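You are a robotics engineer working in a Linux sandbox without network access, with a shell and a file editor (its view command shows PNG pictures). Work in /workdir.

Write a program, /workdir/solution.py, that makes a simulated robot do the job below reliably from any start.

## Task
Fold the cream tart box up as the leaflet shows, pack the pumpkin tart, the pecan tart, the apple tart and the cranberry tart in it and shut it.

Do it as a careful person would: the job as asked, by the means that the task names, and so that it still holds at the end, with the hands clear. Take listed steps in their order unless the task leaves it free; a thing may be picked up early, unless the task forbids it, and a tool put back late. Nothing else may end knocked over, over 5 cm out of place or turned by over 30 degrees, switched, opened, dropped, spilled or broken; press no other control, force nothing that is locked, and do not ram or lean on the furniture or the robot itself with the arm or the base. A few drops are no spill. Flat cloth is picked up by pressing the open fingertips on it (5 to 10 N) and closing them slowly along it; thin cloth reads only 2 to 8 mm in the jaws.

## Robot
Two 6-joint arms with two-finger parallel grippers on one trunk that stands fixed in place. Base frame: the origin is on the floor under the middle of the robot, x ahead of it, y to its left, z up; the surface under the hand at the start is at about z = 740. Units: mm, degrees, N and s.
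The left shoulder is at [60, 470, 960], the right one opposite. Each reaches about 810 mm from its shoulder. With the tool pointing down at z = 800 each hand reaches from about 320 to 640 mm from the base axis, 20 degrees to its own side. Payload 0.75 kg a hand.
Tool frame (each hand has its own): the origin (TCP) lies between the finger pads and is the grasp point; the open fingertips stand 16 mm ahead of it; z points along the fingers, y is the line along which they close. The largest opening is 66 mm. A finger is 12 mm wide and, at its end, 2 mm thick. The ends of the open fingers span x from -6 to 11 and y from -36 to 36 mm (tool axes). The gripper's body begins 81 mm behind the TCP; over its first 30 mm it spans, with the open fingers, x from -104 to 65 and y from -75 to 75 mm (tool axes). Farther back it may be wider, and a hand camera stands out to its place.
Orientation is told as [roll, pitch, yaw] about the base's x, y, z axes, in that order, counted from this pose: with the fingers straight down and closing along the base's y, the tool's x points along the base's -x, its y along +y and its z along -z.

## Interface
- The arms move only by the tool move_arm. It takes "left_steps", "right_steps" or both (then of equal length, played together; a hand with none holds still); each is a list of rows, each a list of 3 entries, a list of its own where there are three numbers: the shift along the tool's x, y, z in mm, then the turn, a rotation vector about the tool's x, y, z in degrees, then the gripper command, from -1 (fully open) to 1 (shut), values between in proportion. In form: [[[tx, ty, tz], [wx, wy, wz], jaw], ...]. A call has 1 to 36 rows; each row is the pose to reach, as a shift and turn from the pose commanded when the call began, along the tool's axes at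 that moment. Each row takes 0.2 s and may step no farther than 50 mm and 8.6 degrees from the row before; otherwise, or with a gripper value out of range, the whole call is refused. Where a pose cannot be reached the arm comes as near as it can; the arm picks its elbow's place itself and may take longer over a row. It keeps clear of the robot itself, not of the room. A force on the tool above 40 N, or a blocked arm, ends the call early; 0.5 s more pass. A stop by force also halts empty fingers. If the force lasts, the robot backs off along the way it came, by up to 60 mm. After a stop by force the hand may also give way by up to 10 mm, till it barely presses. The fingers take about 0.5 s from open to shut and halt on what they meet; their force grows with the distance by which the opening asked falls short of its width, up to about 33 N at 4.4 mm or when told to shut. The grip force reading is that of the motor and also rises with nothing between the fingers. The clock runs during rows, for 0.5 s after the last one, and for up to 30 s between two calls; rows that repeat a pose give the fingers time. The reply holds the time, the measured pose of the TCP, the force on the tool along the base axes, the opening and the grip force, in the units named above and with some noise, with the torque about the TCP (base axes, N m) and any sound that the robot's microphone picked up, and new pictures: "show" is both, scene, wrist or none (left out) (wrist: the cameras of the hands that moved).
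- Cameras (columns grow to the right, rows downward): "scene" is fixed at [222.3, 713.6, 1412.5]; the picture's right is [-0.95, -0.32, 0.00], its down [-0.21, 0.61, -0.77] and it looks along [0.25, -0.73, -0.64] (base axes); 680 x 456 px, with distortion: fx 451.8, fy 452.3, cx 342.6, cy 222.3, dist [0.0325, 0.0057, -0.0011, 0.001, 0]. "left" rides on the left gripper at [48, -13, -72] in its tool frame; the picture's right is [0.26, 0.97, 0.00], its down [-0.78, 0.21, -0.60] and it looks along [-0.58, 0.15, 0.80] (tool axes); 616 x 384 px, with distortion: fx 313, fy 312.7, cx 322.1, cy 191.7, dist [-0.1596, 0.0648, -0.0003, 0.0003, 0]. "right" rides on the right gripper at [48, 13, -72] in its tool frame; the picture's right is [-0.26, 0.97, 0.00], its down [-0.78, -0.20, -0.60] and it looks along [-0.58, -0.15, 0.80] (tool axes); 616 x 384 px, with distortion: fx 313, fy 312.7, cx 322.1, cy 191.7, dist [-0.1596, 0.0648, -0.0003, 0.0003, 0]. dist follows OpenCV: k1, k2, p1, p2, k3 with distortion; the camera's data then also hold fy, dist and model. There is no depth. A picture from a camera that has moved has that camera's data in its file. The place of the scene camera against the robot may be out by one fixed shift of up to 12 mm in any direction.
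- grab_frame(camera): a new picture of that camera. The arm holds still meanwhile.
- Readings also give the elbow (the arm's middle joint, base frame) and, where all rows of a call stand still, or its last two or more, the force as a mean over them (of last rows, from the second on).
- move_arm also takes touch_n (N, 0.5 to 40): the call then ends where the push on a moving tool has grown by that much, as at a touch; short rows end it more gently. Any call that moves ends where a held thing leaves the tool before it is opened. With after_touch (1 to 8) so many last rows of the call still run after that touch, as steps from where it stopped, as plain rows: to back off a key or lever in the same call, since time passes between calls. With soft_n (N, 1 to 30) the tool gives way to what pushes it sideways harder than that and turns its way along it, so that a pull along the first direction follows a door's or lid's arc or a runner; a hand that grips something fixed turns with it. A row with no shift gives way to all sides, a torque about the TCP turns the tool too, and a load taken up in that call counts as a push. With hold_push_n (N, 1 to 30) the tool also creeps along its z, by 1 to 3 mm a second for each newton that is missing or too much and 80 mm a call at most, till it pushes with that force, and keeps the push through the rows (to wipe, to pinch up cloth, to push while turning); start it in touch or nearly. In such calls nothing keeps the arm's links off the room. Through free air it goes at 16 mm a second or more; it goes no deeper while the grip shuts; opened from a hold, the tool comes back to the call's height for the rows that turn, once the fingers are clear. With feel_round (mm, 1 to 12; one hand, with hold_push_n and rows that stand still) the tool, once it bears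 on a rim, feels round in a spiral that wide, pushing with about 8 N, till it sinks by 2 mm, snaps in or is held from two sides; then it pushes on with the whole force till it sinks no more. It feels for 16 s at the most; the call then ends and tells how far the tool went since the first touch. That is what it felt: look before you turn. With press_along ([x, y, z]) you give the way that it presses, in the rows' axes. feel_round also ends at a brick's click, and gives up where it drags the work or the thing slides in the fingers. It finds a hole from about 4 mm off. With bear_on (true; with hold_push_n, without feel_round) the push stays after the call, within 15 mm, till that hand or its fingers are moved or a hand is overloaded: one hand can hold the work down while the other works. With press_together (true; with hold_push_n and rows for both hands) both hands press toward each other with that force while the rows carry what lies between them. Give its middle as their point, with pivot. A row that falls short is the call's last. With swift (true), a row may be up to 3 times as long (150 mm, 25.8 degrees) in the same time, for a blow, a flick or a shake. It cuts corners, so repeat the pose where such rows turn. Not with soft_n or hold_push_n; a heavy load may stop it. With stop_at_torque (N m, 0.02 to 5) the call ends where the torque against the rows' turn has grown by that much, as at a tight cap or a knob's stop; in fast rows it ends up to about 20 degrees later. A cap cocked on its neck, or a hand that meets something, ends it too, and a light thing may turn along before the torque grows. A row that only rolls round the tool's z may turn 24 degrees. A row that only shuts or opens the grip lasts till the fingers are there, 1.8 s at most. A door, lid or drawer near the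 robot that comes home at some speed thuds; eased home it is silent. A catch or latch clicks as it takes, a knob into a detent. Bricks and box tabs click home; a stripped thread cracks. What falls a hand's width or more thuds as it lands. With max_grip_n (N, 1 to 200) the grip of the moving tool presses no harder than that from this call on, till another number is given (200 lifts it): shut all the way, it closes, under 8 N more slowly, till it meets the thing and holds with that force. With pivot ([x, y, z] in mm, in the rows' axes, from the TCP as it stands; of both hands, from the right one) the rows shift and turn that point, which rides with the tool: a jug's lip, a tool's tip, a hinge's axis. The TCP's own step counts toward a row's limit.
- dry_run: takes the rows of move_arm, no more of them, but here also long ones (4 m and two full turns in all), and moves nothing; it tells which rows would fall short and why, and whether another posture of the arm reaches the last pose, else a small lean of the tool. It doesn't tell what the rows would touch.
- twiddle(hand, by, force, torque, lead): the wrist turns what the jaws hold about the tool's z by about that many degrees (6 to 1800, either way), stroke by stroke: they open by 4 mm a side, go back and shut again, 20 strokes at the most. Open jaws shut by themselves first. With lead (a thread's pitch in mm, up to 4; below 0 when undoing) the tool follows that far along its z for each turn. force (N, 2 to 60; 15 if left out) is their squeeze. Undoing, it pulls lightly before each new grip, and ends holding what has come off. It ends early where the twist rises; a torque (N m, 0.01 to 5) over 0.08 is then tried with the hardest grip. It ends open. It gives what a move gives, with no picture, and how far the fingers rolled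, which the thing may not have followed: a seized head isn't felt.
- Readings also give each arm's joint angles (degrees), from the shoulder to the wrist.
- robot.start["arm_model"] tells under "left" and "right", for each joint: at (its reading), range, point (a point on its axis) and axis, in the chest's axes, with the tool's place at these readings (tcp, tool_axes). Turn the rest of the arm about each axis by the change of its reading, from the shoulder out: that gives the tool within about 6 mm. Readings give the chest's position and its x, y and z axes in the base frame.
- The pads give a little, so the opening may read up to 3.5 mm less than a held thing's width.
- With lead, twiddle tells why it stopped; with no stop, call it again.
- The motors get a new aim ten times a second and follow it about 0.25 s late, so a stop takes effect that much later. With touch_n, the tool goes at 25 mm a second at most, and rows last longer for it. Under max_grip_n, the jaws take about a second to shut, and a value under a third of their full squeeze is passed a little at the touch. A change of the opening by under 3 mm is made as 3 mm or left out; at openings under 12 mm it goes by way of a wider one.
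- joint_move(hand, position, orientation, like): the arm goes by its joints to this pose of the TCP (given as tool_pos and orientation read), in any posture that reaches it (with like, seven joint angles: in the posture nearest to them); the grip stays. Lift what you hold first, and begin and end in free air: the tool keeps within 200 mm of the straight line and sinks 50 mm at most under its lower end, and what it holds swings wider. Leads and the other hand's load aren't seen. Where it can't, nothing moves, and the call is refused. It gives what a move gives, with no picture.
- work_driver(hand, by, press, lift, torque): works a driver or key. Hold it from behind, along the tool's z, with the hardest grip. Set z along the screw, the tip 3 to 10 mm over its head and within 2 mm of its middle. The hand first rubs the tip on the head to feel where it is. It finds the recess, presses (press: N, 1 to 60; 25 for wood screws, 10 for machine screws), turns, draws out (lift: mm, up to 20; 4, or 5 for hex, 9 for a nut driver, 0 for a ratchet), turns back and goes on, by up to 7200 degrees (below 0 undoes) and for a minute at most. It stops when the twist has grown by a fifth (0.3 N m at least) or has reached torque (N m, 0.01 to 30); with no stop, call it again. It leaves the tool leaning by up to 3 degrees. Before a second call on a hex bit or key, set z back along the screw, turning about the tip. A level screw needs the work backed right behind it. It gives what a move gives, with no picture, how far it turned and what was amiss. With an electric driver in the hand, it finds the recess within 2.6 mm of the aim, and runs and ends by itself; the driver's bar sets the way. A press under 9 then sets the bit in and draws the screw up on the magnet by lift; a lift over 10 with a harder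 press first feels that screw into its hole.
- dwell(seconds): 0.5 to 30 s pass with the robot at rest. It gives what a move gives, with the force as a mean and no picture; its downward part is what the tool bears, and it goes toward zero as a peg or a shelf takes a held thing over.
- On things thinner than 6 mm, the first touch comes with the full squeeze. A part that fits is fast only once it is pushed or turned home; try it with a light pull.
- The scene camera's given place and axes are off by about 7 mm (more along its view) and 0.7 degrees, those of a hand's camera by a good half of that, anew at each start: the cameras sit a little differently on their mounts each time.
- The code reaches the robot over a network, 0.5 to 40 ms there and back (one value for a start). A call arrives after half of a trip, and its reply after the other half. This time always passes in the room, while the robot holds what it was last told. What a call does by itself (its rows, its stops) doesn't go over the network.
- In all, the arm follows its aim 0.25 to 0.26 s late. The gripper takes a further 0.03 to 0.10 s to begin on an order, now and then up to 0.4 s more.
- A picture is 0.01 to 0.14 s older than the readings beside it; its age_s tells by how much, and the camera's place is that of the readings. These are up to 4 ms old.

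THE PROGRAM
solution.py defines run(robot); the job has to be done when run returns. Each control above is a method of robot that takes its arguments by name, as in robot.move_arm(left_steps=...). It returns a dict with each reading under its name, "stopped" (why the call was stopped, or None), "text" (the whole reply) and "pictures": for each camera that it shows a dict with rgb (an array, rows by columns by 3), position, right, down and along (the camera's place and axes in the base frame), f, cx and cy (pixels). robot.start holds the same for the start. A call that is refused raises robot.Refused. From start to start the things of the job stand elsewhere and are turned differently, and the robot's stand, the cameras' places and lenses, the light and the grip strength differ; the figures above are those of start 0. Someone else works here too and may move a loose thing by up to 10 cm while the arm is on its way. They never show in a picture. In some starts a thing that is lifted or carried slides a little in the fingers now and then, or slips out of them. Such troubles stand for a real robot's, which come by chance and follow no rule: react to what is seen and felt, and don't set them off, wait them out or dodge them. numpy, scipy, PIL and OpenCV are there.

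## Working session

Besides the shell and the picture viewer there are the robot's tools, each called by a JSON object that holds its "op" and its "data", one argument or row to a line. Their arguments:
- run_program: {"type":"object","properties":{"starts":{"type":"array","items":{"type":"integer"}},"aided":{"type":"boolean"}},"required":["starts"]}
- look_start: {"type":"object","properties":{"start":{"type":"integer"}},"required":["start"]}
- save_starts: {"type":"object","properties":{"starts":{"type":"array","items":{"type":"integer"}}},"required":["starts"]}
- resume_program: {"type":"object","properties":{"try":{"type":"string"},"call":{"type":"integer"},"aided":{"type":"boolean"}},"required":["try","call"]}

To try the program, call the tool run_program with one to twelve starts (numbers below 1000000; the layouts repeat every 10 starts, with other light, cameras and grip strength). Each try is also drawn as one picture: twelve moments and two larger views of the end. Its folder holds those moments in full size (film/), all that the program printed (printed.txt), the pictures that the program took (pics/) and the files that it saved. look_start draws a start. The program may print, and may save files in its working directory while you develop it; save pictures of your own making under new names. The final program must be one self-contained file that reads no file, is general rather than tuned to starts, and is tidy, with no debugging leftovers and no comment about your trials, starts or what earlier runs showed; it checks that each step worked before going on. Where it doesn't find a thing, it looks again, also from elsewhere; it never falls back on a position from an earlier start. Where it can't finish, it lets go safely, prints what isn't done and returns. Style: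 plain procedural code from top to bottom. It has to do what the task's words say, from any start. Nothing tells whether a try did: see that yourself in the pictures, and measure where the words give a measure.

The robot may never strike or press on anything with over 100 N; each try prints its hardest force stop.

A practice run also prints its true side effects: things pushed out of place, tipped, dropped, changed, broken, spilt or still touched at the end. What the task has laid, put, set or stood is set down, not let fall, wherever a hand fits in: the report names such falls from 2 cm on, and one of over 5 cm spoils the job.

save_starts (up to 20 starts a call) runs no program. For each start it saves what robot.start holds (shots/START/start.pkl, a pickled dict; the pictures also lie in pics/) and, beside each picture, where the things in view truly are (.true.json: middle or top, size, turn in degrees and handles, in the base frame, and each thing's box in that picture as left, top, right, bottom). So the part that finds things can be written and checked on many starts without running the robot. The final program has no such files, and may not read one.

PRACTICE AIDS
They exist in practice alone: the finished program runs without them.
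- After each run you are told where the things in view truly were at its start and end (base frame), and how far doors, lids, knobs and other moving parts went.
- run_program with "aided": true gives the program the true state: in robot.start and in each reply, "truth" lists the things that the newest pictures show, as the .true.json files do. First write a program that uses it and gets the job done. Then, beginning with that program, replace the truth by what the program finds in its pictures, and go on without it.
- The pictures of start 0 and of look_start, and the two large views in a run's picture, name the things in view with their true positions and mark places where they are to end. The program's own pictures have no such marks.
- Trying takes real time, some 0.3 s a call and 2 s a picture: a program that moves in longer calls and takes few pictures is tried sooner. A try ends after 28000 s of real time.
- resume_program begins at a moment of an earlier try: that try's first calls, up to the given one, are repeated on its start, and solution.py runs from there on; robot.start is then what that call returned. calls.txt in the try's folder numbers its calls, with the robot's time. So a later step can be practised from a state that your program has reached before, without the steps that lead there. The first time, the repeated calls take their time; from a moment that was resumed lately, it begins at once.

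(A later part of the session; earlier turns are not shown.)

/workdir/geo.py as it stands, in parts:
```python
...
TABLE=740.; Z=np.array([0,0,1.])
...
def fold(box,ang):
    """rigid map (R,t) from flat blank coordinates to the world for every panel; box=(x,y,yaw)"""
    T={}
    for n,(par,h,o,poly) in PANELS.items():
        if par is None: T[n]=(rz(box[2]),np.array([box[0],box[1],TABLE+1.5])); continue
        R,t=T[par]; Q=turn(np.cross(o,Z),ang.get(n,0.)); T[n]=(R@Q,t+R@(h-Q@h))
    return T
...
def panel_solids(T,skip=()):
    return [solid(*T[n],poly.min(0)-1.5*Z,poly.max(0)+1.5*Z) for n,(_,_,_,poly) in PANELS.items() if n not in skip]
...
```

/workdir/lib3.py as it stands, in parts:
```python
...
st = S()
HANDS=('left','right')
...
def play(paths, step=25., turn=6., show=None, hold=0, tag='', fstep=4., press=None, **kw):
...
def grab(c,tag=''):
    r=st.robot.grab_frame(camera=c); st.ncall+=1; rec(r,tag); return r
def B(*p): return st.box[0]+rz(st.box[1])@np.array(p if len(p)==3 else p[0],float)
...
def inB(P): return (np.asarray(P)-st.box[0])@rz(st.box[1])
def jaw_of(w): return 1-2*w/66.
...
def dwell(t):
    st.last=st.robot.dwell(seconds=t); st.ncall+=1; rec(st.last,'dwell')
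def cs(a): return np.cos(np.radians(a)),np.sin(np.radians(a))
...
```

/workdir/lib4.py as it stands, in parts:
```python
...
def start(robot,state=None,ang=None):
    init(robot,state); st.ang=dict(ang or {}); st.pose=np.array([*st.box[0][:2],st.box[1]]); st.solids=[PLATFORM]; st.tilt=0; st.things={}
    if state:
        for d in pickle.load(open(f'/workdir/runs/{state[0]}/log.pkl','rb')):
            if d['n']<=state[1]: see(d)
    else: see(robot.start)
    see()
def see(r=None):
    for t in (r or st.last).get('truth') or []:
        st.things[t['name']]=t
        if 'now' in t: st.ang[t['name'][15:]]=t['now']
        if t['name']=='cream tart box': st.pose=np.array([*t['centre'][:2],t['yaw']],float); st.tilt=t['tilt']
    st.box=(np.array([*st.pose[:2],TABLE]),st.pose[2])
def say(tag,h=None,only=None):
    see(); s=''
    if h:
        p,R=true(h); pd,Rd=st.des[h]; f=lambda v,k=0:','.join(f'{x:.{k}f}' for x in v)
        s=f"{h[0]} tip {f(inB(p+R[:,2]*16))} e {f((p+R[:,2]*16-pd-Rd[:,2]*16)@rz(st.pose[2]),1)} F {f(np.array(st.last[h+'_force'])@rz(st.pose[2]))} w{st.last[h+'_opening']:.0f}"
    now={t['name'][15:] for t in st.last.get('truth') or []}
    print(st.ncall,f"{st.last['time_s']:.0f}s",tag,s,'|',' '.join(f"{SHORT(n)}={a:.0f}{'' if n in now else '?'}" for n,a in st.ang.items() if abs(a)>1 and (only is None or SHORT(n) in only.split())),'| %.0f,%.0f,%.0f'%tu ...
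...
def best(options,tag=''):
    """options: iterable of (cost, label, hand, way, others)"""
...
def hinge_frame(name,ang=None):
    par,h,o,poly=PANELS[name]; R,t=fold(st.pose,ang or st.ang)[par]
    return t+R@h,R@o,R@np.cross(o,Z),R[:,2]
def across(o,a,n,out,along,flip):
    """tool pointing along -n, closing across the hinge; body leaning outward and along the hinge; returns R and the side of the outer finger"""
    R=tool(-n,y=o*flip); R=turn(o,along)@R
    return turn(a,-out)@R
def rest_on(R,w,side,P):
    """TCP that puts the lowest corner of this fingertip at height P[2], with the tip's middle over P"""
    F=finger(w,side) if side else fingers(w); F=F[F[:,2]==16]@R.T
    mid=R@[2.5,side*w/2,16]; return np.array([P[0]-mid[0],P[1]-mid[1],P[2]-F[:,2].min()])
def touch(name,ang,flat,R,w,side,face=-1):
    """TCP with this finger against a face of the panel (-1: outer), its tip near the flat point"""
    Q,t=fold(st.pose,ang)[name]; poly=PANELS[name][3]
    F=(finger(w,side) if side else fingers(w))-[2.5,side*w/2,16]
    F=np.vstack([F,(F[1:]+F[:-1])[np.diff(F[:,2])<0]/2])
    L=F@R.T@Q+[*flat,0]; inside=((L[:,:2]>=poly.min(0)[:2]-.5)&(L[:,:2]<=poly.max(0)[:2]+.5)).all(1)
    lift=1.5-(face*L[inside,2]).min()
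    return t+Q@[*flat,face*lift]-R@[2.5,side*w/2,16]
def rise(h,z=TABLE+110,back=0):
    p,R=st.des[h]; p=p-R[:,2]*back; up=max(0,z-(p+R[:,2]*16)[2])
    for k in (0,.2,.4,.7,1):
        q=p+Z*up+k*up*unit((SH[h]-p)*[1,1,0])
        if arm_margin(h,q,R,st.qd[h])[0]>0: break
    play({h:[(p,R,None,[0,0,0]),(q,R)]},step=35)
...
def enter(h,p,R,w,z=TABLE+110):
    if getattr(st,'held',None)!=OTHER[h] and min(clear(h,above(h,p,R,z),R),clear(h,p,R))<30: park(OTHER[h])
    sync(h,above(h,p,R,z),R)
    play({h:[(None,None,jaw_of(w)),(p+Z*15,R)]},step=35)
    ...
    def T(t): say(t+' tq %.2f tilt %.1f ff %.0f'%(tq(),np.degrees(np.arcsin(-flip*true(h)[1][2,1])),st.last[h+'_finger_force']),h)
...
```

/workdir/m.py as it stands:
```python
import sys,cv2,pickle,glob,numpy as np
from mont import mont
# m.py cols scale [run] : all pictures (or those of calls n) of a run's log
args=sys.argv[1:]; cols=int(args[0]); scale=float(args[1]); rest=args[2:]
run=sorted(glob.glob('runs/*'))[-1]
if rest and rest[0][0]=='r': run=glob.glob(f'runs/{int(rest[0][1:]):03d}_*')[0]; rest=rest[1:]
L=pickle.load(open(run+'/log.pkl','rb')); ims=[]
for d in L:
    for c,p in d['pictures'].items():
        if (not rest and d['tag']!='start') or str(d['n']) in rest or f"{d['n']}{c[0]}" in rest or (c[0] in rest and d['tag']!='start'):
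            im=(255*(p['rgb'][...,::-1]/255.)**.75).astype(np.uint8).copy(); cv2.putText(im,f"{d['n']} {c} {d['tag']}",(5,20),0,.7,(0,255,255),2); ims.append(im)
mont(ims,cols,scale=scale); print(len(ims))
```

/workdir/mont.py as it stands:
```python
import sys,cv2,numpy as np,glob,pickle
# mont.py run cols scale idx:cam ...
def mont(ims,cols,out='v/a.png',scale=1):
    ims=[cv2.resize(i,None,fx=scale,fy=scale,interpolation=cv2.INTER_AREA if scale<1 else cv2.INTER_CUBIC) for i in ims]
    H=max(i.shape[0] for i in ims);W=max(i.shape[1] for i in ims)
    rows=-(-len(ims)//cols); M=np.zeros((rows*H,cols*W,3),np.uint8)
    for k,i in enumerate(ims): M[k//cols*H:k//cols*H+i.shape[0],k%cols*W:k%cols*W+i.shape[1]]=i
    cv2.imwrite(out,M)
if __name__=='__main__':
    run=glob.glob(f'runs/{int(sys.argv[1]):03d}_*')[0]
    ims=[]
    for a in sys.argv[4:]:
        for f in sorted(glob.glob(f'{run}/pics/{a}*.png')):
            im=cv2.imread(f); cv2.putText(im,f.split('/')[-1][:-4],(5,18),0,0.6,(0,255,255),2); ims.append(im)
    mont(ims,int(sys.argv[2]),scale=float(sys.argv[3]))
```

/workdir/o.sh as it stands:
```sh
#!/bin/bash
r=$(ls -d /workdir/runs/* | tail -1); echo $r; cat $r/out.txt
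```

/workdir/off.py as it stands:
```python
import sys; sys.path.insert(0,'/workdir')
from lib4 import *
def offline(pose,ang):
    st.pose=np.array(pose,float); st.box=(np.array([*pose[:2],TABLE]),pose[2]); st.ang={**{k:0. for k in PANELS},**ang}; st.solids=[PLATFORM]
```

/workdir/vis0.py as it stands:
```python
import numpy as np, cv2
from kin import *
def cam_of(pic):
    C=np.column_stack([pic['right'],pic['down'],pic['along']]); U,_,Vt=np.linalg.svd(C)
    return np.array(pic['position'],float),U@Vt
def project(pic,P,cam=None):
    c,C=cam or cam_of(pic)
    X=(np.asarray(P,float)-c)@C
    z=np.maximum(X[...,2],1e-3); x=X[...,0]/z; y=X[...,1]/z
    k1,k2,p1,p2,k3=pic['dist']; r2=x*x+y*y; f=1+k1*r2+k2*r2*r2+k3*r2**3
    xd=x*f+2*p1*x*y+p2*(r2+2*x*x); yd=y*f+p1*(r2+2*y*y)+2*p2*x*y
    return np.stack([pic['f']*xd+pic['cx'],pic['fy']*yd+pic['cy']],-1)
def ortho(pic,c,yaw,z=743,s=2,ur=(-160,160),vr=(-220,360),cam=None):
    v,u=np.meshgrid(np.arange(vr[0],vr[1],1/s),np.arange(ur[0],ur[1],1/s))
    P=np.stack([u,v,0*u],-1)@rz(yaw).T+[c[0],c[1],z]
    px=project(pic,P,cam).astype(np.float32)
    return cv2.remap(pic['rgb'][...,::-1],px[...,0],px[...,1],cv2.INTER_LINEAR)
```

```bash
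cd /workdir; ./o.sh
```

```text
/workdir/runs/041_start0
91 413s start  | RS=68 RBE=80 LS=78 | 379,97,15 
   plan fold left back ear left (4, 0, 20, -1) margin 12 {'room': (12, 0), 'finger': (14, 5)}
94 420s early l tip -34,105,26 e -2.4,-0.2,-1.5 F -3,3,1 w66 | RS=68 RBE=80 LS=85 LBE=32 | 379,97,15 
95 424s over l tip -23,35,31 e -5.1,-1.2,-0.3 F -3,4,-0 w66 | RS=68 RBE=80 LS=78 LBE=146 | 379,97,15 
98 430s rest l tip -14,89,110 e 0.4,0.5,-0.4 F 1,-0,-3 w66 | RS=68 RBE=80 LS=76 LBE=83 | 379,97,15 
   plan fold right front ear right (36, -16, 20, 1) margin 27 
   plan fold left front ear right (20, 8, 0, 1) margin 30 
   plan hold left (0, 45, -25, 20, -90) margin 17 
104 447s hold l tip 2,47,2 e -0.7,1.7,-1.7 F -0,1,19 w0 | RS=68 RBE=80 LS=76 LBE=83 | 379,98,15 
   plan fold right front ear right (36, -16, 20, 1) margin 27 
107 455s early r tip 29,-104,24 e 0.9,-1.2,-0.5 F 6,2,-2 w66 | RS=81 RBE=80 RFE=37 LS=76 LBE=83 | 379,97,15 
108 458s over r tip 29,-31,31 e -0.3,0.5,-0.6 F -6,-3,1 w66 | RS=69 RBE=80 RFE=144 LS=76 LBE=83 | 379,97,15 
111 465s rest r tip 12,-81,111 e 0.6,1.2,1.1 F -0,0,-2 w66 | RS=69 RBE=80 RFE=82 LS=76 LBE=83 | 379,97,15 
   plan fold left front ear right (28, 8, 20, 1) margin 19 
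114 474s early r tip -30,-104,35 e -1.6,1.5,-2.0 F -5,-2,1 w66 | RS=69 RBE=80 RFE=82 LS=80 LBE=83 LFE=38 | 379,97,15 
115 477s over r tip -27,-32,40 e -4.1,4.7,-1.1 F -4,-3,2 w66 | RS=69 RBE=80 RFE=82 LS=72 LBE=83 LFE=148 | 379,97,15 
118 483s rest r tip -12,-88,110 e 0.5,-1.5,-0.4 F -0,0,-3 w66 | RS=69 RBE=80 RFE=82 LS=70 LBE=83 LFE=84 | 379,97,15 
   plan pick inner wall right (10, 10, -1) margin 1 {'body': (4, 3), 'finger': (1, 3), 'reach': (12, 3), 'q2': (4, 3)}
123 490s pressed tq 1.00 tilt 2.9 ff 0 r tip -8,-159,4 e -0.6,-1.0,1.0 F -1,-0,26 w66 | RS=69 RBE=80 RFE=82 LS=70 LBE=83 LFE=84 | 379,97,15 
125 492s sweep 1.8 tq -0.80 tilt 1.9 ff 0 r tip -9,-160,3 e -1.7,-2.0,-0.2 F -3,-2,20 w66 | RS=69 RBE=80 RFE=82 LS=70 LBE=83 LFE=84 | 379,97,15 
126 497s grip tq -0.76 tilt 2.0 ff 8 r tip -9,-158,3 e -1.7,0.5,0.0 F -1,-1,20 w61 | RS=69 RBE=80 RFE=82 LS=70 LBE=83 LFE=84 | 379,97,15 
127 499s turn tq -0.72 tilt -12.4 ff 9 r tip -10,-156,10 e -2.4,0.9,-1.4 F -1,0,18 w60 | RS=69 RBE=80 RFE=82 LS=70 LBE=83 WT=9 LFE=84 IW=8 | 379,97,15 
128 501s back tq -0.76 tilt 1.5 ff 0 r tip -9,-159,3 e -1.5,-1.2,-0.4 F -2,-3,25 w66 | RS=69 RBE=80 RFE=82 LS=70 LBE=83 WT=1 LFE=84 | 379,97,15 
129 506s grip tq -0.74 tilt 2.1 ff 9 r tip -9,-158,3 e -1.4,0.7,-0.4 F -1,-2,20 w61 | RS=69 RBE=80 RFE=82 LS=70 LBE=83 WT=1 LFE=84 | 379,97,15 
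130 509s turn tq -0.32 tilt -32.1 ff 10 r tip -9,-155,18 e -1.8,-1.8,-3.2 F -2,-2,16 w53 | RS=69 RBE=80 RFE=82 LS=71 LBE=83 WT=22 LFE=102 IW=16 | 379,97,15 
133 513s picked  | RS=69 RBE=80 RFE=82 LS=71 LBE=83 WT=7 LFE=84 IW=1 | 379,98,15 
```

```bash
cd /workdir; cat >> lib4.py <<'E'
FRONT=('front wall','wall top','inner wall')
def plan_raise(hands=HANDS):
    c,o,a,n=hinge_frame('front wall'); opts=[]; w=30; a0=np.array([st.ang[k] for k in FRONT])
    for h,u,out,along,flip in itertools.product(hands,(0,),(30,25),(0,-12,12,-24,24),(1,-1)):
        R=across(o,a,n,out,along,flip); way=[]
        for th,r,f in ((None,62,0),(None,44,0),((8,10,5),42,1),((22,15,10),40,2),((42,20,15),38,3),((64,22,18),36,3),((84,25,22),36,4),((92,35,32),36,4),((92,46,44),36,5),((92,54,52),36,5)):
            ang={**st.ang,**dict(zip(FRONT,a0 if th is None else np.maximum(th,a0)))}; T=fold(st.pose,ang)
            p=touch('inner wall',ang,(u,-138.7-r),R,w,flip) if th else rest_on(R,w,flip,B(u,-138.7-r,.5))
            way.append((p,R,w,panel_solids(T,FRONT+('floor','left front ear','right front ear')),panel_solids(T),T['inner wall'][0][:,2]*f))
        opts.append((abs(along)/6+(30-out),(u,out,along,flip),h,[x[:5] for x in way],())); st.extra[(h,u,out,along,flip)]=way
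    label,h,way=best(opts,'raise front')
    return h,st.extra[(h,*label)]
def raise_front(h,way):
    only='FW WT IW LS RS LFE RFE'
    enter(h,*way[0][:3]); play({h:[w[:2] for w in way[:2]]},step=6,hold=1); say('under',h,only)
    for k in (slice(2,4),slice(4,7),slice(7,9),slice(9,10)): play({h:[(*w[:2],None,w[5]) for w in way[k]]},step=8); say('raise',h,only)
    dwell(3); play({h:[(*w[:2],None,w[5]*0) for w in way[-2:4:-1]]},step=14); rise(h,TABLE+130); say('rest',h,only)
def plan_roll(hands=HANDS):
    c,o,a,n=hinge_frame('front wall'); opts=[]; a0=np.array([st.ang[k] for k in FRONT])
    for h,out,along,flip in itertools.product(hands,(20,10,30),(0,-12,12,-24,24,-34,34),(1,-1)):
        way=[]; a1=np.array([92,45,45.])
        for th,k,f in [(a0-[12,5,5],1,0)]+[(a0+(a1-a0)*t,1,4*t) for t in (.1,.4,.7,1)]+[((91,x,x),k,5) for x,k in ((52,.7),(60,.4),(68,.1),(76,0),(83,0))]:
            R=across(o,a,n,out*k,along,flip); ang={**st.ang,**dict(zip(FRONT,th))}; T=fold(st.pose,ang)
            Q,t=T['inner wall']; tip=t+Q@[0,-138.7-35,-1.5]; back=np.dot(tip-c,-o)+1.5
            w=66 if th[1]<48 or th[0]<91 else back/cs(out*k)[0]+(8 if th[1]<55 else 0)
            p=touch('inner wall',ang,(0,-138.7-35),R,w,-flip)
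            way.append((p,R,w,panel_solids(T,FRONT+('floor','left front ear','right front ear')),panel_solids(T),(Q[:,2]*f-o*2*(f>0) if th[1]<55 else -Z*2)))
        opts.append((abs(along)/6+abs(20-out)/5,(out,along,flip),h,[x[:5] for x in way],())); st.extra[(h,out,along,flip)]=way
    label,h,way=best(opts,'roll front')
    return h,st.extra[(h,*label)]
def roll_front(h,way):
    only='FW WT IW LS RS LFE RFE'
    enter(h,*way[0][:3],TABLE+130); play({h:[way[0][:2]]})
    for k in (slice(1,3),slice(3,5),slice(5,7),slice(7,9),slice(9,10)): play({h:[(*w[:2],jaw_of(w[2]),w[5]) for w in way[k]]},step=6,turn=3,hold=1); say('roll',h,only)
    r=play({h:[(None,None,1)]},hold=2,show='both'); say('squeeze',h,only)
    play({h:[(None,None,jaw_of(35),[0,0,0])]},hold=2); say('open',h,only); rise(h,back=40); say('rest',h)
E
cat > solution.py <<'E'
import sys; sys.path.insert(0,'/workdir')
from lib4 import *
@guard
def run(robot):
    start(robot,('041_start0',133)); say('start'); st.held='left'
    raise_front(*plan_raise(['right'])); grab('scene'); see()
    roll_front(*plan_roll(['right'])); grab('scene')
E
python - <<'E'
from off import *
offline((379,97,15),{'left side':70,'right side':68,'right back ear':80,'left back ear':80,'left front ear':83,'right front ear':83,'wall top':7})
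plan_raise(['right']); st.ang.update({'front wall':50,'wall top':28,'inner wall':25})
for h in HANDS:
    try: h,w=plan_roll([h]); print([(inB(x[0]).round().tolist(),round(x[2])) for x in w])
    except Exception as e: print(e)
E
```

```text
   plan raise front right (0, 30, 0, -1) margin 30 
   plan roll front left (10, 34, 1) margin -155 {'reach': (-57, 0), 'q2': (10, 2)}
no plan roll front
   plan roll front right (10, 12, 1) margin 30 
[([-6.0, -175.0, 81.0], 66), ([-6.0, -138.0, 92.0], 66), ([-6.0, -113.0, 91.0], 66), ([-6.0, -92.0, 82.0], 66), ([-6.0, -75.0, 67.0], 66), ([-6.0, -68.0, 62.0], 50), ([-6.0, -64.0, 53.0], 39), ([-6.0, -66.0, 46.0], 33), ([-6.0, -70.0, 39.0], 26), ([-6.0, -74.0, 35.0], 18)]
```

{"op": "resume_program", "data": {
  "try": "041_start0",
  "call": 133,
  "aided": true
}}

```text
start 0: the program ran to its end; ended at 553 s after 23 calls; force stops 0; side effects: tart box is still touched; picture: runs/042_start0/film.png
truly, at the start (base frame, mm): cream tart box middle [425.0, 19.0, 741.0], turned 13.0 degrees; pumpkin tart middle [360.0, -273.0, 762.0], turned -77.0 degrees; cream tart box inside top [424.0, 21.0, 743.0], turned 13.0 degrees; pecan tart middle [379.0, -356.0, 762.0], turned -37.0 degrees; apple tart middle [454.0, -252.0, 762.0], turned 3.0 degrees; cranberry tart middle [472.0, -335.0, 762.0], turned 43.0 degrees; cream tart box left side middle [321.0, -5.0, 741.0], turned to 0.0 degrees (shut 90.0, open 0.0); cream tart box left front ear middle [345.0, -110.0, 741.0], turned to -0.0 degrees (shut 90.0, open 0.0); cream tart box left back ear middle [296.0, 99.0, 741.0], turned to 0.0 degrees (shut 90.0, open 0.0); cream tart box front wall middle [449.0, -85.0, 741.0], turned to -0.0 degrees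 (shut 90.0, open 0.0); cream tart box back wall middle [400.0, 124.0, 741.0], turned to -0.0 degrees (shut 90.0, open 0.0); cream tart box wall top middle [456.0, -113.0, 741.0], turned to -0.0 degrees (shut 90.0, open 0.0); cream tart box inner wall middle [463.0, -141.0, 741.0], turned to -0.0 degrees (shut 90.0, open 0.0); cream tart box left lid wing middle [282.0, 204.0, 741.0], turned to 0.0 degrees (shut 90.0, open 0.0); serving board middle [416.0, -304.0, 746.0], turned -77.0 degrees; cream tart box right side middle [529.0, 44.0, 741.0], turned to -0.0 degrees (shut 90.0, open 0.0)
truly, at the end (base frame, mm): cream tart box middle [380.0, 99.0, 741.0], turned 16.0 degrees; pumpkin tart middle [360.0, -273.0, 762.0], turned -77.0 degrees; cream tart box inside top [380.0, 101.0, 743.0], turned 16.0 degrees; pecan tart middle [379.0, -356.0, 762.0], turned -37.0 degrees; apple tart middle [454.0, -252.0, 762.0], turned 3.0 degrees; cranberry tart middle [472.0, -335.0, 762.0], turned 43.0 degrees; cream tart box back wall middle [351.0, 202.0, 742.0], turned to 0.2 degrees (shut 90.0, open 0.0); cream tart box inner wall middle [408.0, -1.0, 817.0], turned to 9.3 degrees (shut 90.0, open 0.0); cream tart box right back ear middle [416.0, 195.0, 773.0], turned to 79.9 degrees (shut 90.0, open 0.0); cream tart box left back ear middle [302.0, 162.0, 772.0], turned to 83.3 degrees (shut 90.0, open 0.0); cream tart box wall top middle [410.0, -5.0, 788.0], turned to 32.2 degrees (shut 90.0, open 0.0); cream tart box right side middle [464.0, 123.0, 766.0], turned to 76.5 degrees (shut 90.0, open 0.0); cream tart box left front ear middle [347.0, 7.0, 772.0], turned to 86.4 degrees (shut 90.0, open 0.0); cream tart box left side middle [297.0, 76.0, 767.0], turned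 to 79.7 degrees (shut 90.0, open 0.0); cream tart box front wall middle [406.0, 8.0, 763.0], turned to 58.2 degrees (shut 90.0, open 0.0); cream tart box right front ear middle [459.0, 38.0, 773.0], turned to 86.2 degrees (shut 90.0, open 0.0)
truly, parts that move: cream tart box left side turns from 90 (shut) to 0 (open) degrees: 0 at the start, 0 to 84.6 on the way, 79.7 at the end; cream tart box left front ear turns from 90 (shut) to 0 (open) degrees: -0 at the start, -0 to 147.6 on the way, 86.4 at the end; cream tart box left back ear turns from 90 (shut) to 0 (open) degrees: 0 at the start, 0 to 146.2 on the way, 83.3 at the end; cream tart box front wall turns from 90 (shut) to 0 (open) degrees: -0 at the start, -0.1 to 103.8 on the way, 58.2 at the end; cream tart box back wall turns from 90 (shut) to 0 (open) degrees: -0 at the start, -0 to 0.2 on the way, 0.2 at the end; cream tart box wall top turns from 90 (shut) to 0 (open) degrees: -0 at the start, -0 to 61.4 on the way, 32.2 at the end; cream tart box inner wall turns from 90 (shut) to 0 (open) degrees: -0 at the start, -0 to 23.8 on the way, 9.3 at the end; cream tart box left lid wing turns from 90 (shut) to 0 (open) degrees: 0 at the start, 0 to 0 on the way, 0 at the end
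```

```bash
cd /workdir; ./o.sh; python m.py 2 1
```

```text
/workdir/runs/042_start0
133 513s start  | RS=69 RFE=82 WT=7 RBE=80 LS=71 IW=1 LFE=84 LBE=83 | 379,98,15 
   plan raise front right (0, 30, 0, -1) margin 30 
136 518s under r tip 4,-173,9 e 1.7,-3.6,0.0 F -5,-3,5 w30 | RS=69 RFE=82 WT=7 LS=71 IW=1 LFE=84 | 379,98,15 
137 520s raise r tip 4,-153,59 e 1.9,-2.5,0.3 F 1,-1,-5 w30 | FW=19 RS=69 RFE=82 WT=18 LS=71 IW=10 LFE=84 | 379,98,15 
138 524s raise r tip 1,-49,92 e -1.8,0.6,-1.9 F -7,-6,1 w30 | FW=95 RS=69 RFE=105 WT=15 LS=71 IW=8 LFE=106 | 379,98,15 
139 526s raise r tip 1,-24,71 e -1.7,1.8,5.4 F -10,-8,10 w30 | FW=102 RS=70 RFE=137 WT=48 LS=70 IW=15 LFE=138 | 379,98,15 
140 527s raise r tip 2,-22,69 e -0.8,4.3,13.6 F -8,-6,18 w29 | FW=104 RS=71 RFE=144 WT=50 LS=70 IW=15 LFE=146 | 379,98,15 
143 534s rest r tip 4,-84,131 e 1.1,0.2,1.1 F 2,1,-2 w30 | FW=58 RS=70 RFE=86 WT=27 LS=69 IW=4 LFE=86 | 379,98,15 
   plan roll front right (10, 12, 1) margin 29 
148 542s roll r tip -5,-106,81 e -2.8,4.3,0.6 F -4,-5,2 w66 | FW=84 RS=70 RFE=87 WT=29 LS=69 IW=5 LFE=88 | 379,98,15 
149 545s roll r tip -3,-72,59 e -0.1,0.2,7.6 F -10,-11,13 w65 | FW=98 RS=73 RFE=126 WT=49 LS=74 IW=16 LFE=125 | 379,98,15 
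150 547s roll r tip -4,-58,60 e 1.3,5.6,22.4 F -16,-14,23 w38 | FW=98 RS=75 RFE=130 WT=52 LS=76 IW=19 LFE=128 | 380,99,16 
151 548s roll r tip -3,-52,61 e 1.6,18.4,37.5 F -7,-2,26 w25 | FW=98 RS=76 RFE=132 WT=52 LS=77 IW=22 LFE=130 | 380,99,16 
152 549s roll r tip -4,-49,60 e 1.3,25.8,40.8 F 0,4,20 w18 | FW=97 RS=76 RFE=132 WT=52 LS=77 IW=23 LFE=130 | 380,99,16 
153 550s squeeze r tip -4,-47,60 e 1.1,27.8,41.3 F -0,5,15 w0 | FW=91 RS=78 RFE=127 WT=59 LS=78 IW=24 LFE=126 | 380,99,16 
154 552s open r tip -2,-52,57 e 2.9,22.0,38.2 F -5,-2,14 w35 | FW=95 RS=81 RFE=132 WT=61 LS=81 IW=21 LFE=131 | 380,99,16 
155 553s rest r tip -14,-74,110 e -1.0,0.4,-0.4 F 1,1,-2 w35 | FW=58 RS=76 RFE=86 WT=32 RBE=80 LS=80 IW=9 LFE=86 LBE=83 | 380,99,16 
4
```

View /workdir/v/a.png

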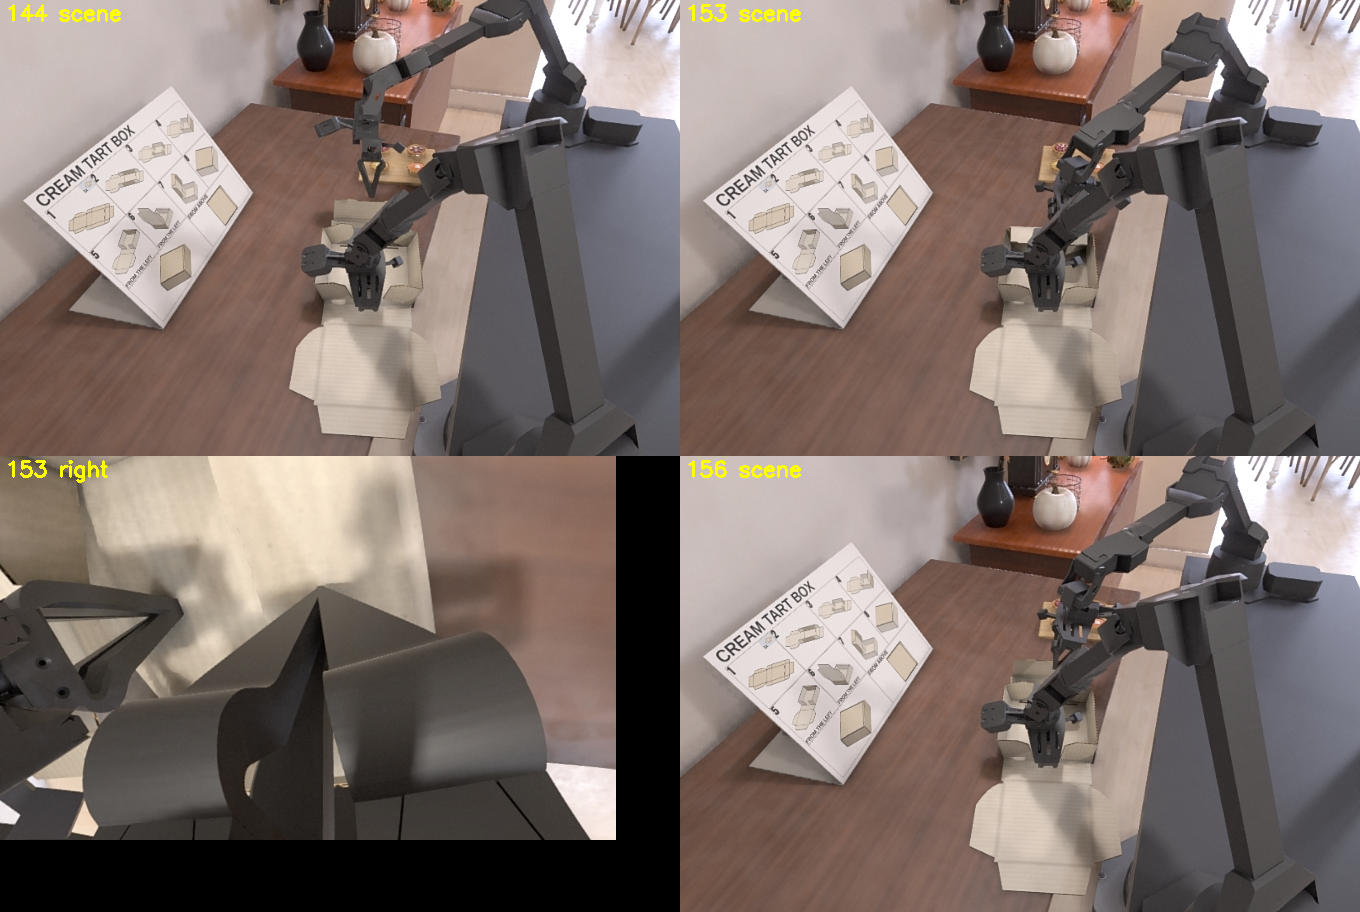

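```bash
cd /workdir; cat runs/031_start0/out.txt | cut -c1-150; cat runs/031_start0/solution.py | tail -8; cat runs/032_start0/out.txt | cut -c1-120
```

```text
31 over 110 r -70.7,-35.1,34.7 e -0.1,-0.1,-1.1 F -7,-3,2 LS=111.3 box [439.0, 28.0, 741.0] y15 t0
32 held r -68.2,-35.3,34.9 e 2.4,-0.3,-0.9 F -6,-1,0 LS=114.1
33 back r -117.7,-35.4,19.8 e -0.8,-0.4,-0.4 F 2,2,-3 LS=67.0
34 over 135 r -57.8,-33.9,28.0 e -0.7,1.1,-0.0 F -6,-2,4 LS=133.8 box [439.0, 28.0, 741.0] y15 t0
35 back r -116.6,-35.3,20.4 e 0.3,-0.3,0.2 F 4,4,-2 LS=72.8
36 over 135 r -55.7,-37.3,29.4 e 1.4,-2.3,1.4 F -6,-2,4 LBE=-0.8 LFE=-0.8 LS=134.7 box [439.0, 28.0, 741.0] y15 t0
37 back r -115.4,-34.4,21.2 e 1.4,0.6,1.0 F 4,3,-3 LBE=-1.1 LFE=-1.1 LS=75.7
38 over 150 r -51.0,-38.5,24.8 e 0.0,-3.5,4.1 F -10,-7,12 LBE=-18.0 LFE=-18.0 LS=143.3 box [439.0, 29.0, 741.0] y15 t0
39 back r -117.1,-34.8,20.8 e -0.2,0.2,0.6 F 4,4,-3 LBE=-6.0 LFE=-6.0 LS=80.3
40 over 165 r -44.5,-39.6,21.0 e 2.6,-4.6,8.7 F -11,-9,18 LBE=-40.5 LFE=-40.6 LS=150.8 box [442.0, 31.0, 741.0] y15 t0
41 back r -116.5,-34.5,21.3 e 0.4,0.5,1.1 F 3,4,-2 LBE=-25.0 LFE=-25.0 LS=85.3
42 over 180 r -42.1,-40.3,14.2 e 3.4,-5.3,11.2 F -15,-13,22 LBE=-78.6 LFE=-78.6 LS=161.2 box [442.0, 31.0, 741.0] y15 t0
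43 back r -116.6,-35.5,20.2 e 0.3,-0.5,0.0 F 3,4,-2 LBE=-38.6 LFE=-38.6 LS=90.6
44 later r -116.8,-34.1,24.3 e 0.1,0.9,4.1 F 1,2,-0 LBE=-38.6 LFE=-38.6 LS=90.6 box [442.0, 31.0, 741.0] y15 t0
    R=st.des[h][1]
    P=lambda r,a,F=0:at(B(-81.5-r*cs(a)[0]-1.5*cs(a)[1],V,1.5+r*cs(a)[1]-1.5*cs(a)[0]),R,c,None,D(F*cs(a)[1],0,F*cs(a)[0]))
    for top,wait in ((110,15),(135,0),(135,0),(150,0),(165,0),(180,0)):
        path=[P(36,a,min(7,max(0,a-50)/8)) for a in list(range(45,top,15))+[top]]
        play({h:path},step=8,hold=2,show='both' if top==165 else None); rep(h,c,f'over {top}',True)
        if wait: dwell(wait); rep(h,c,'held')
        play({h:path[::-1]+[P(40,30)]},step=8,hold=1); rep(h,c,f'back')
    dwell(30); rep(h,c,'later',True)
32 held 5 from 126.4 r -61.3,-35.8,29.8 e -0.8,-0.8,-1.0 F -6,-2,2 LS=127.7
33 back 32 r -116.2,-35.4,20.8 e 0.7,-0.4,0.6 F 3,3,-3 LS=73.9
35 held 10 from 129.0 r -59.8,-36.0,29.8 e 0.8,-1.0,-1.0 F -4,-1,2 LS=130.3
36 back 46 r -116.0,-35.5,21.3 e 0.9,-0.5,1.1 F 2,4,-4 LS=77.2
38 held 15 from 130.5 r -57.2,-37.6,30.3 e 3.3,-2.6,-0.5 F -3,-1,2 LS=132.2
39 back 58 r -116.5,-35.5,20.5 e 0.4,-0.5,0.3 F 3,4,-2 LS=78.4
41 held 30 from 130.9 r -56.8,-38.2,29.9 e 3.7,-3.2,-0.9 F -3,-0,2 LS=133.4
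42 back 95 r -116.7,-34.9,20.9 e 0.2,0.1,0.7 F 4,4,-1 LS=79.2
44 held 30 from 129.6 r -58.3,-37.9,29.2 e 2.2,-2.9,-1.5 F -3,0,2 LS=131.9
45 back 96 r -116.0,-34.6,20.7 e 0.8,0.4,0.5 F 4,3,-3 LS=79.2
47 held 30 from 129.8 r -57.4,-38.6,30.3 e 3.1,-3.6,-0.5 F -2,-1,2 LS=132.1
48 back 98 r -116.3,-35.8,20.1 e 0.6,-0.8,-0.1 F 4,4,-3 LS=79.2
49 later r -116.1,-34.3,25.1 e 0.8,0.7,4.9 F 1,1,0 LS=79.2 box [439.0, 28.0, 741.0] y15 t0
50 later r -116.3,-33.1,26.9 e 0.6,1.9,6.7 F -0,0,-0 LS=79.2 box [438.0, 28.0, 741.0] y15 t0
```

```bash
cd /workdir; python - <<'E'
s=open('lib4.py').read()
old=s[s.index("        way=[]; a1=np.array([92,45,45.])"):s.index("        opts.append((abs(along)/6+abs(20-out)/5")]
new='''        way=[]; a1=np.array([84,38,16.])
        for th,k,f in [(a0-[12,5,5],1,0),(a0,1,0),((a0+a1)/2,1,1.5),(a1,1,2.5),((85,46,26),1,3),((86,54,36),.8,4),((87,60,46),.6,4.5),((88,66,56),.4,5),((89,72,66),.2,5),((90,78,74),0,5),((90,84,82),0,5)]:
            R=across(o,a,n,out*k,along,flip); ang={**st.ang,**dict(zip(FRONT,th))}; T=fold(st.pose,ang)
            Q,t=T['inner wall']; tip=t+Q@[0,-138.7-35,-1.5]; back=np.dot(tip-c,-o)+1.5; roll=th[1]+th[2]
            w=66 if roll<80 else back/cs(out*k)[0]+(12 if roll<100 else 5 if roll<115 else 0)
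            p=touch('inner wall',ang,(0,-138.7-35),R,w,-flip)
            way.append((p,R,w,panel_solids(T,FRONT+('floor','left front ear','right front ear')),panel_solids(T),(Q[:,2]*f if roll<115 else -Z*4*np.sin(np.radians(roll))-o*2)))
'''
s=s.replace(old,new).replace("for k in (slice(1,3),slice(3,5),slice(5,7),slice(7,9),slice(9,10)): play({h:[(*w[:2],jaw_of(w[2]),w[5]) for w in way[k]]},step=6,turn=3,hold=1); say('roll',h,only)",
"for k in [slice(1,4)]+[slice(i,i+1) for i in range(4,11)]: play({h:[(*w[:2],jaw_of(w[2]),w[5]) for w in way[k]]},step=6,turn=3); say('roll',h,only)")
open('lib4.py','w').write(s)
E
cat > solution.py <<'E'
import sys; sys.path.insert(0,'/workdir')
from lib4 import *
@guard
def run(robot):
    start(robot,('042_start0',156)); say('start'); st.held='left'
    roll_front(*plan_roll(['right'])); grab('scene')
E
```

```text
(no output)
```

{"op": "resume_program", "data": {
  "try": "042_start0",
  "call": 156,
  "aided": true
}}

```text
start 0: the program ran to its end; ended at 573 s after 15 calls; force stops 0; side effects: tart box is still touched; picture: runs/043_start0/film.png
truly, at the start (base frame, mm): cream tart box middle [425.0, 19.0, 741.0], turned 13.0 degrees; pumpkin tart middle [360.0, -273.0, 762.0], turned -77.0 degrees; cream tart box inside top [424.0, 21.0, 743.0], turned 13.0 degrees; pecan tart middle [379.0, -356.0, 762.0], turned -37.0 degrees; apple tart middle [454.0, -252.0, 762.0], turned 3.0 degrees; cranberry tart middle [472.0, -335.0, 762.0], turned 43.0 degrees; cream tart box left side middle [321.0, -5.0, 741.0], turned to 0.0 degrees (shut 90.0, open 0.0); cream tart box left front ear middle [345.0, -110.0, 741.0], turned to -0.0 degrees (shut 90.0, open 0.0); cream tart box left back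 ear middle [296.0, 99.0, 741.0], turned to 0.0 degrees (shut 90.0, open 0.0); cream tart box front wall middle [449.0, -85.0, 741.0], turned to -0.0 degrees (shut 90.0, open 0.0); cream tart box back wall middle [400.0, 124.0, 741.0], turned to -0.0 degrees (shut 90.0, open 0.0); cream tart box wall top middle [456.0, -113.0, 741.0], turned to -0.0 degrees (shut 90.0, open 0.0); cream tart box inner wall middle [463.0, -141.0, 741.0], turned to -0.0 degrees (shut 90.0, open 0.0); cream tart box left lid wing middle [282.0, 204.0, 741.0], turned to 0.0 degrees (shut 90.0, open 0.0); serving board middle [416.0, -304.0, 746.0], turned -77.0 degrees; cream tart box right side middle [529.0, 44.0, 741.0], turned to -0.0 degrees (shut 90.0, open 0.0)
truly, at the end (base frame, mm): cream tart box middle [383.0, 101.0, 741.0], turned 17.0 degrees; pumpkin tart middle [360.0, -273.0, 762.0], turned -77.0 degrees; cream tart box inside top [382.0, 103.0, 743.0], turned 17.0 degrees; pecan tart middle [379.0, -356.0, 762.0], turned -37.0 degrees; cranberry tart middle [472.0, -335.0, 762.0], turned 43.0 degrees; cream tart box back wall middle [351.0, 204.0, 742.0], turned to 0.1 degrees (shut 90.0, open 0.0); cream tart box inner wall middle [408.0, 17.0, 807.0], turned to 50.9 degrees (shut 90.0, open 0.0); cream tart box right back ear middle [416.0, 198.0, 773.0], turned to 79.9 degrees (shut 90.0, open 0.0); cream tart box left back ear middle [303.0, 162.0, 772.0], turned to 83.3 degrees (shut 90.0, open 0.0); cream tart box wall top middle [414.0, -2.0, 789.0], turned to 32.5 degrees (shut 90.0, open 0.0); cream tart box right side middle [466.0, 127.0, 766.0], turned to 76.5 degrees (shut 90.0, open 0.0); cream tart box left side middle [300.0, 76.0, 767.0], turned to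 79.7 degrees (shut 90.0, open 0.0); cream tart box left front ear middle [351.0, 8.0, 772.0], turned to 86.4 degrees (shut 90.0, open 0.0); cream tart box front wall middle [410.0, 10.0, 763.0], turned to 58.5 degrees (shut 90.0, open 0.0); cream tart box right front ear middle [462.0, 42.0, 773.0], turned to 86.1 degrees (shut 90.0, open 0.0); cream tart box lid middle [322.0, 302.0, 742.0], turned to -0.1 degrees (shut 90.0, open 0.0)
truly, parts that move: cream tart box left side turns from 90 (shut) to 0 (open) degrees: 0 at the start, 0 to 83.5 on the way, 79.7 at the end; cream tart box left front ear turns from 90 (shut) to 0 (open) degrees: -0 at the start, -0 to 146.8 on the way, 86.4 at the end; cream tart box left back ear turns from 90 (shut) to 0 (open) degrees: 0 at the start, 0 to 83.3 on the way, 83.3 at the end; cream tart box front wall turns from 90 (shut) to 0 (open) degrees: -0 at the start, -0 to 103.8 on the way, 58.5 at the end; cream tart box back wall turns from 90 (shut) to 0 (open) degrees: -0 at the start, -0 to 0.2 on the way, 0.1 at the end; cream tart box wall top turns from 90 (shut) to 0 (open) degrees: -0 at the start, -0 to 61.4 on the way, 32.5 at the end; cream tart box inner wall turns from 90 (shut) to 0 (open) degrees: -0 at the start, -0 to 99 on the way, 50.9 at the end; cream tart box left lid wing turns from 90 (shut) to 0 (open) degrees: 0 at the start, 0 to 0 on the way, 0 at the end
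```

```bash
cd /workdir; ./o.sh
```

```text
/workdir/runs/043_start0
156 553s start  | RBE=80 LBE=83 RS=76 LS=80 IW=9 LFE=86 WT=32 RFE=86 FW=58 | 380,99,16 
   plan roll front right (10, 12, 1) margin 28 
160 561s roll r tip -3,-93,76 e -0.6,-0.3,-1.7 F -4,-4,1 w66 | RS=76 LS=80 IW=10 LFE=92 WT=36 RFE=94 FW=88 | 380,99,16 
161 562s roll r tip -2,-82,69 e 0.0,1.4,1.5 F -4,-4,3 w66 | RS=77 LS=80 IW=15 LFE=98 WT=43 RFE=102 FW=92 | 380,99,16 
162 563s roll r tip -2,-73,61 e 0.4,-2.9,3.1 F -7,-8,8 w50 | RS=79 LS=81 IW=33 LFE=98 WT=43 RFE=104 FW=92 | 380,99,16 
163 564s roll r tip -1,-68,57 e 1.2,-1.9,9.1 F -8,-7,9 w43 | RS=82 LS=81 IW=44 LFE=98 WT=44 RFE=105 FW=92 | 380,99,16 
164 565s roll r tip 1,-63,54 e 3.6,1.3,16.2 F -10,-10,16 w36 | RS=83 LS=82 IW=48 LFE=98 WT=46 RFE=105 FW=91 | 380,99,16 
165 566s roll r tip 2,-63,52 e 4.1,3.9,23.1 F -13,-12,22 w35 | RS=84 LS=82 IW=53 LFE=98 WT=44 RFE=105 FW=91 | 380,99,16 
166 568s roll r tip 2,-66,52 e 5.6,4.6,28.9 F -16,-15,26 w29 | RS=84 LS=83 IW=60 LFE=97 WT=41 RFE=104 FW=91 | 381,100,16 
167 569s roll r tip 3,-69,52 e 6.3,5.5,33.3 F -5,-5,19 w22 | RS=85 LS=83 IW=70 LFE=96 WT=38 RFE=102 FW=91 | 381,100,16 
168 571s squeeze r tip 1,-74,51 e 8.5,0.6,32.2 F -10,-9,21 w12 | RS=86 LS=84 IW=99 LFE=96? WT=29 RFE=95 FW=91 | 383,101,17 
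169 572s open r tip 2,-68,53 e 9.0,6.8,33.7 F -1,1,13 w35 | RS=82 LS=82 IW=69 LFE=96? WT=37 RFE=90 FW=85 | 383,101,17 
170 573s rest r tip -15,-75,111 e 0.2,-0.6,1.3 F 1,0,-1 w35 | RBE=80 LBE=83 RS=76 LS=80 IW=51 LFE=96? WT=32 RFE=86 FW=58 | 383,101,17 
```

```bash
cd /workdir; ls; wc -l lib3.py lib4.py geo.py kin.py; cat solution.py
```

```text
__pycache__
fit0.pkl
fit0.py
fit1.pkl
fit1.py
fit2.py
fit3.py
fit4.py
geo.py
kin.py
lib0.py
lib1.py
lib2.py
lib3.py
lib4.py
m.py
mont.py
o.sh
off.py
pics
q.py
runs
shots
solution.py
start0
t1.py
t2.py
t3.py
t4.py
top.py
v
vis0.py
  152 lib3.py
  232 lib4.py
   58 geo.py
   44 kin.py
  486 total
import sys; sys.path.insert(0,'/workdir')
from lib4 import *
@guard
def run(robot):
    start(robot,('042_start0',156)); say('start'); st.held='left'
    roll_front(*plan_roll(['right'])); grab('scene')
```

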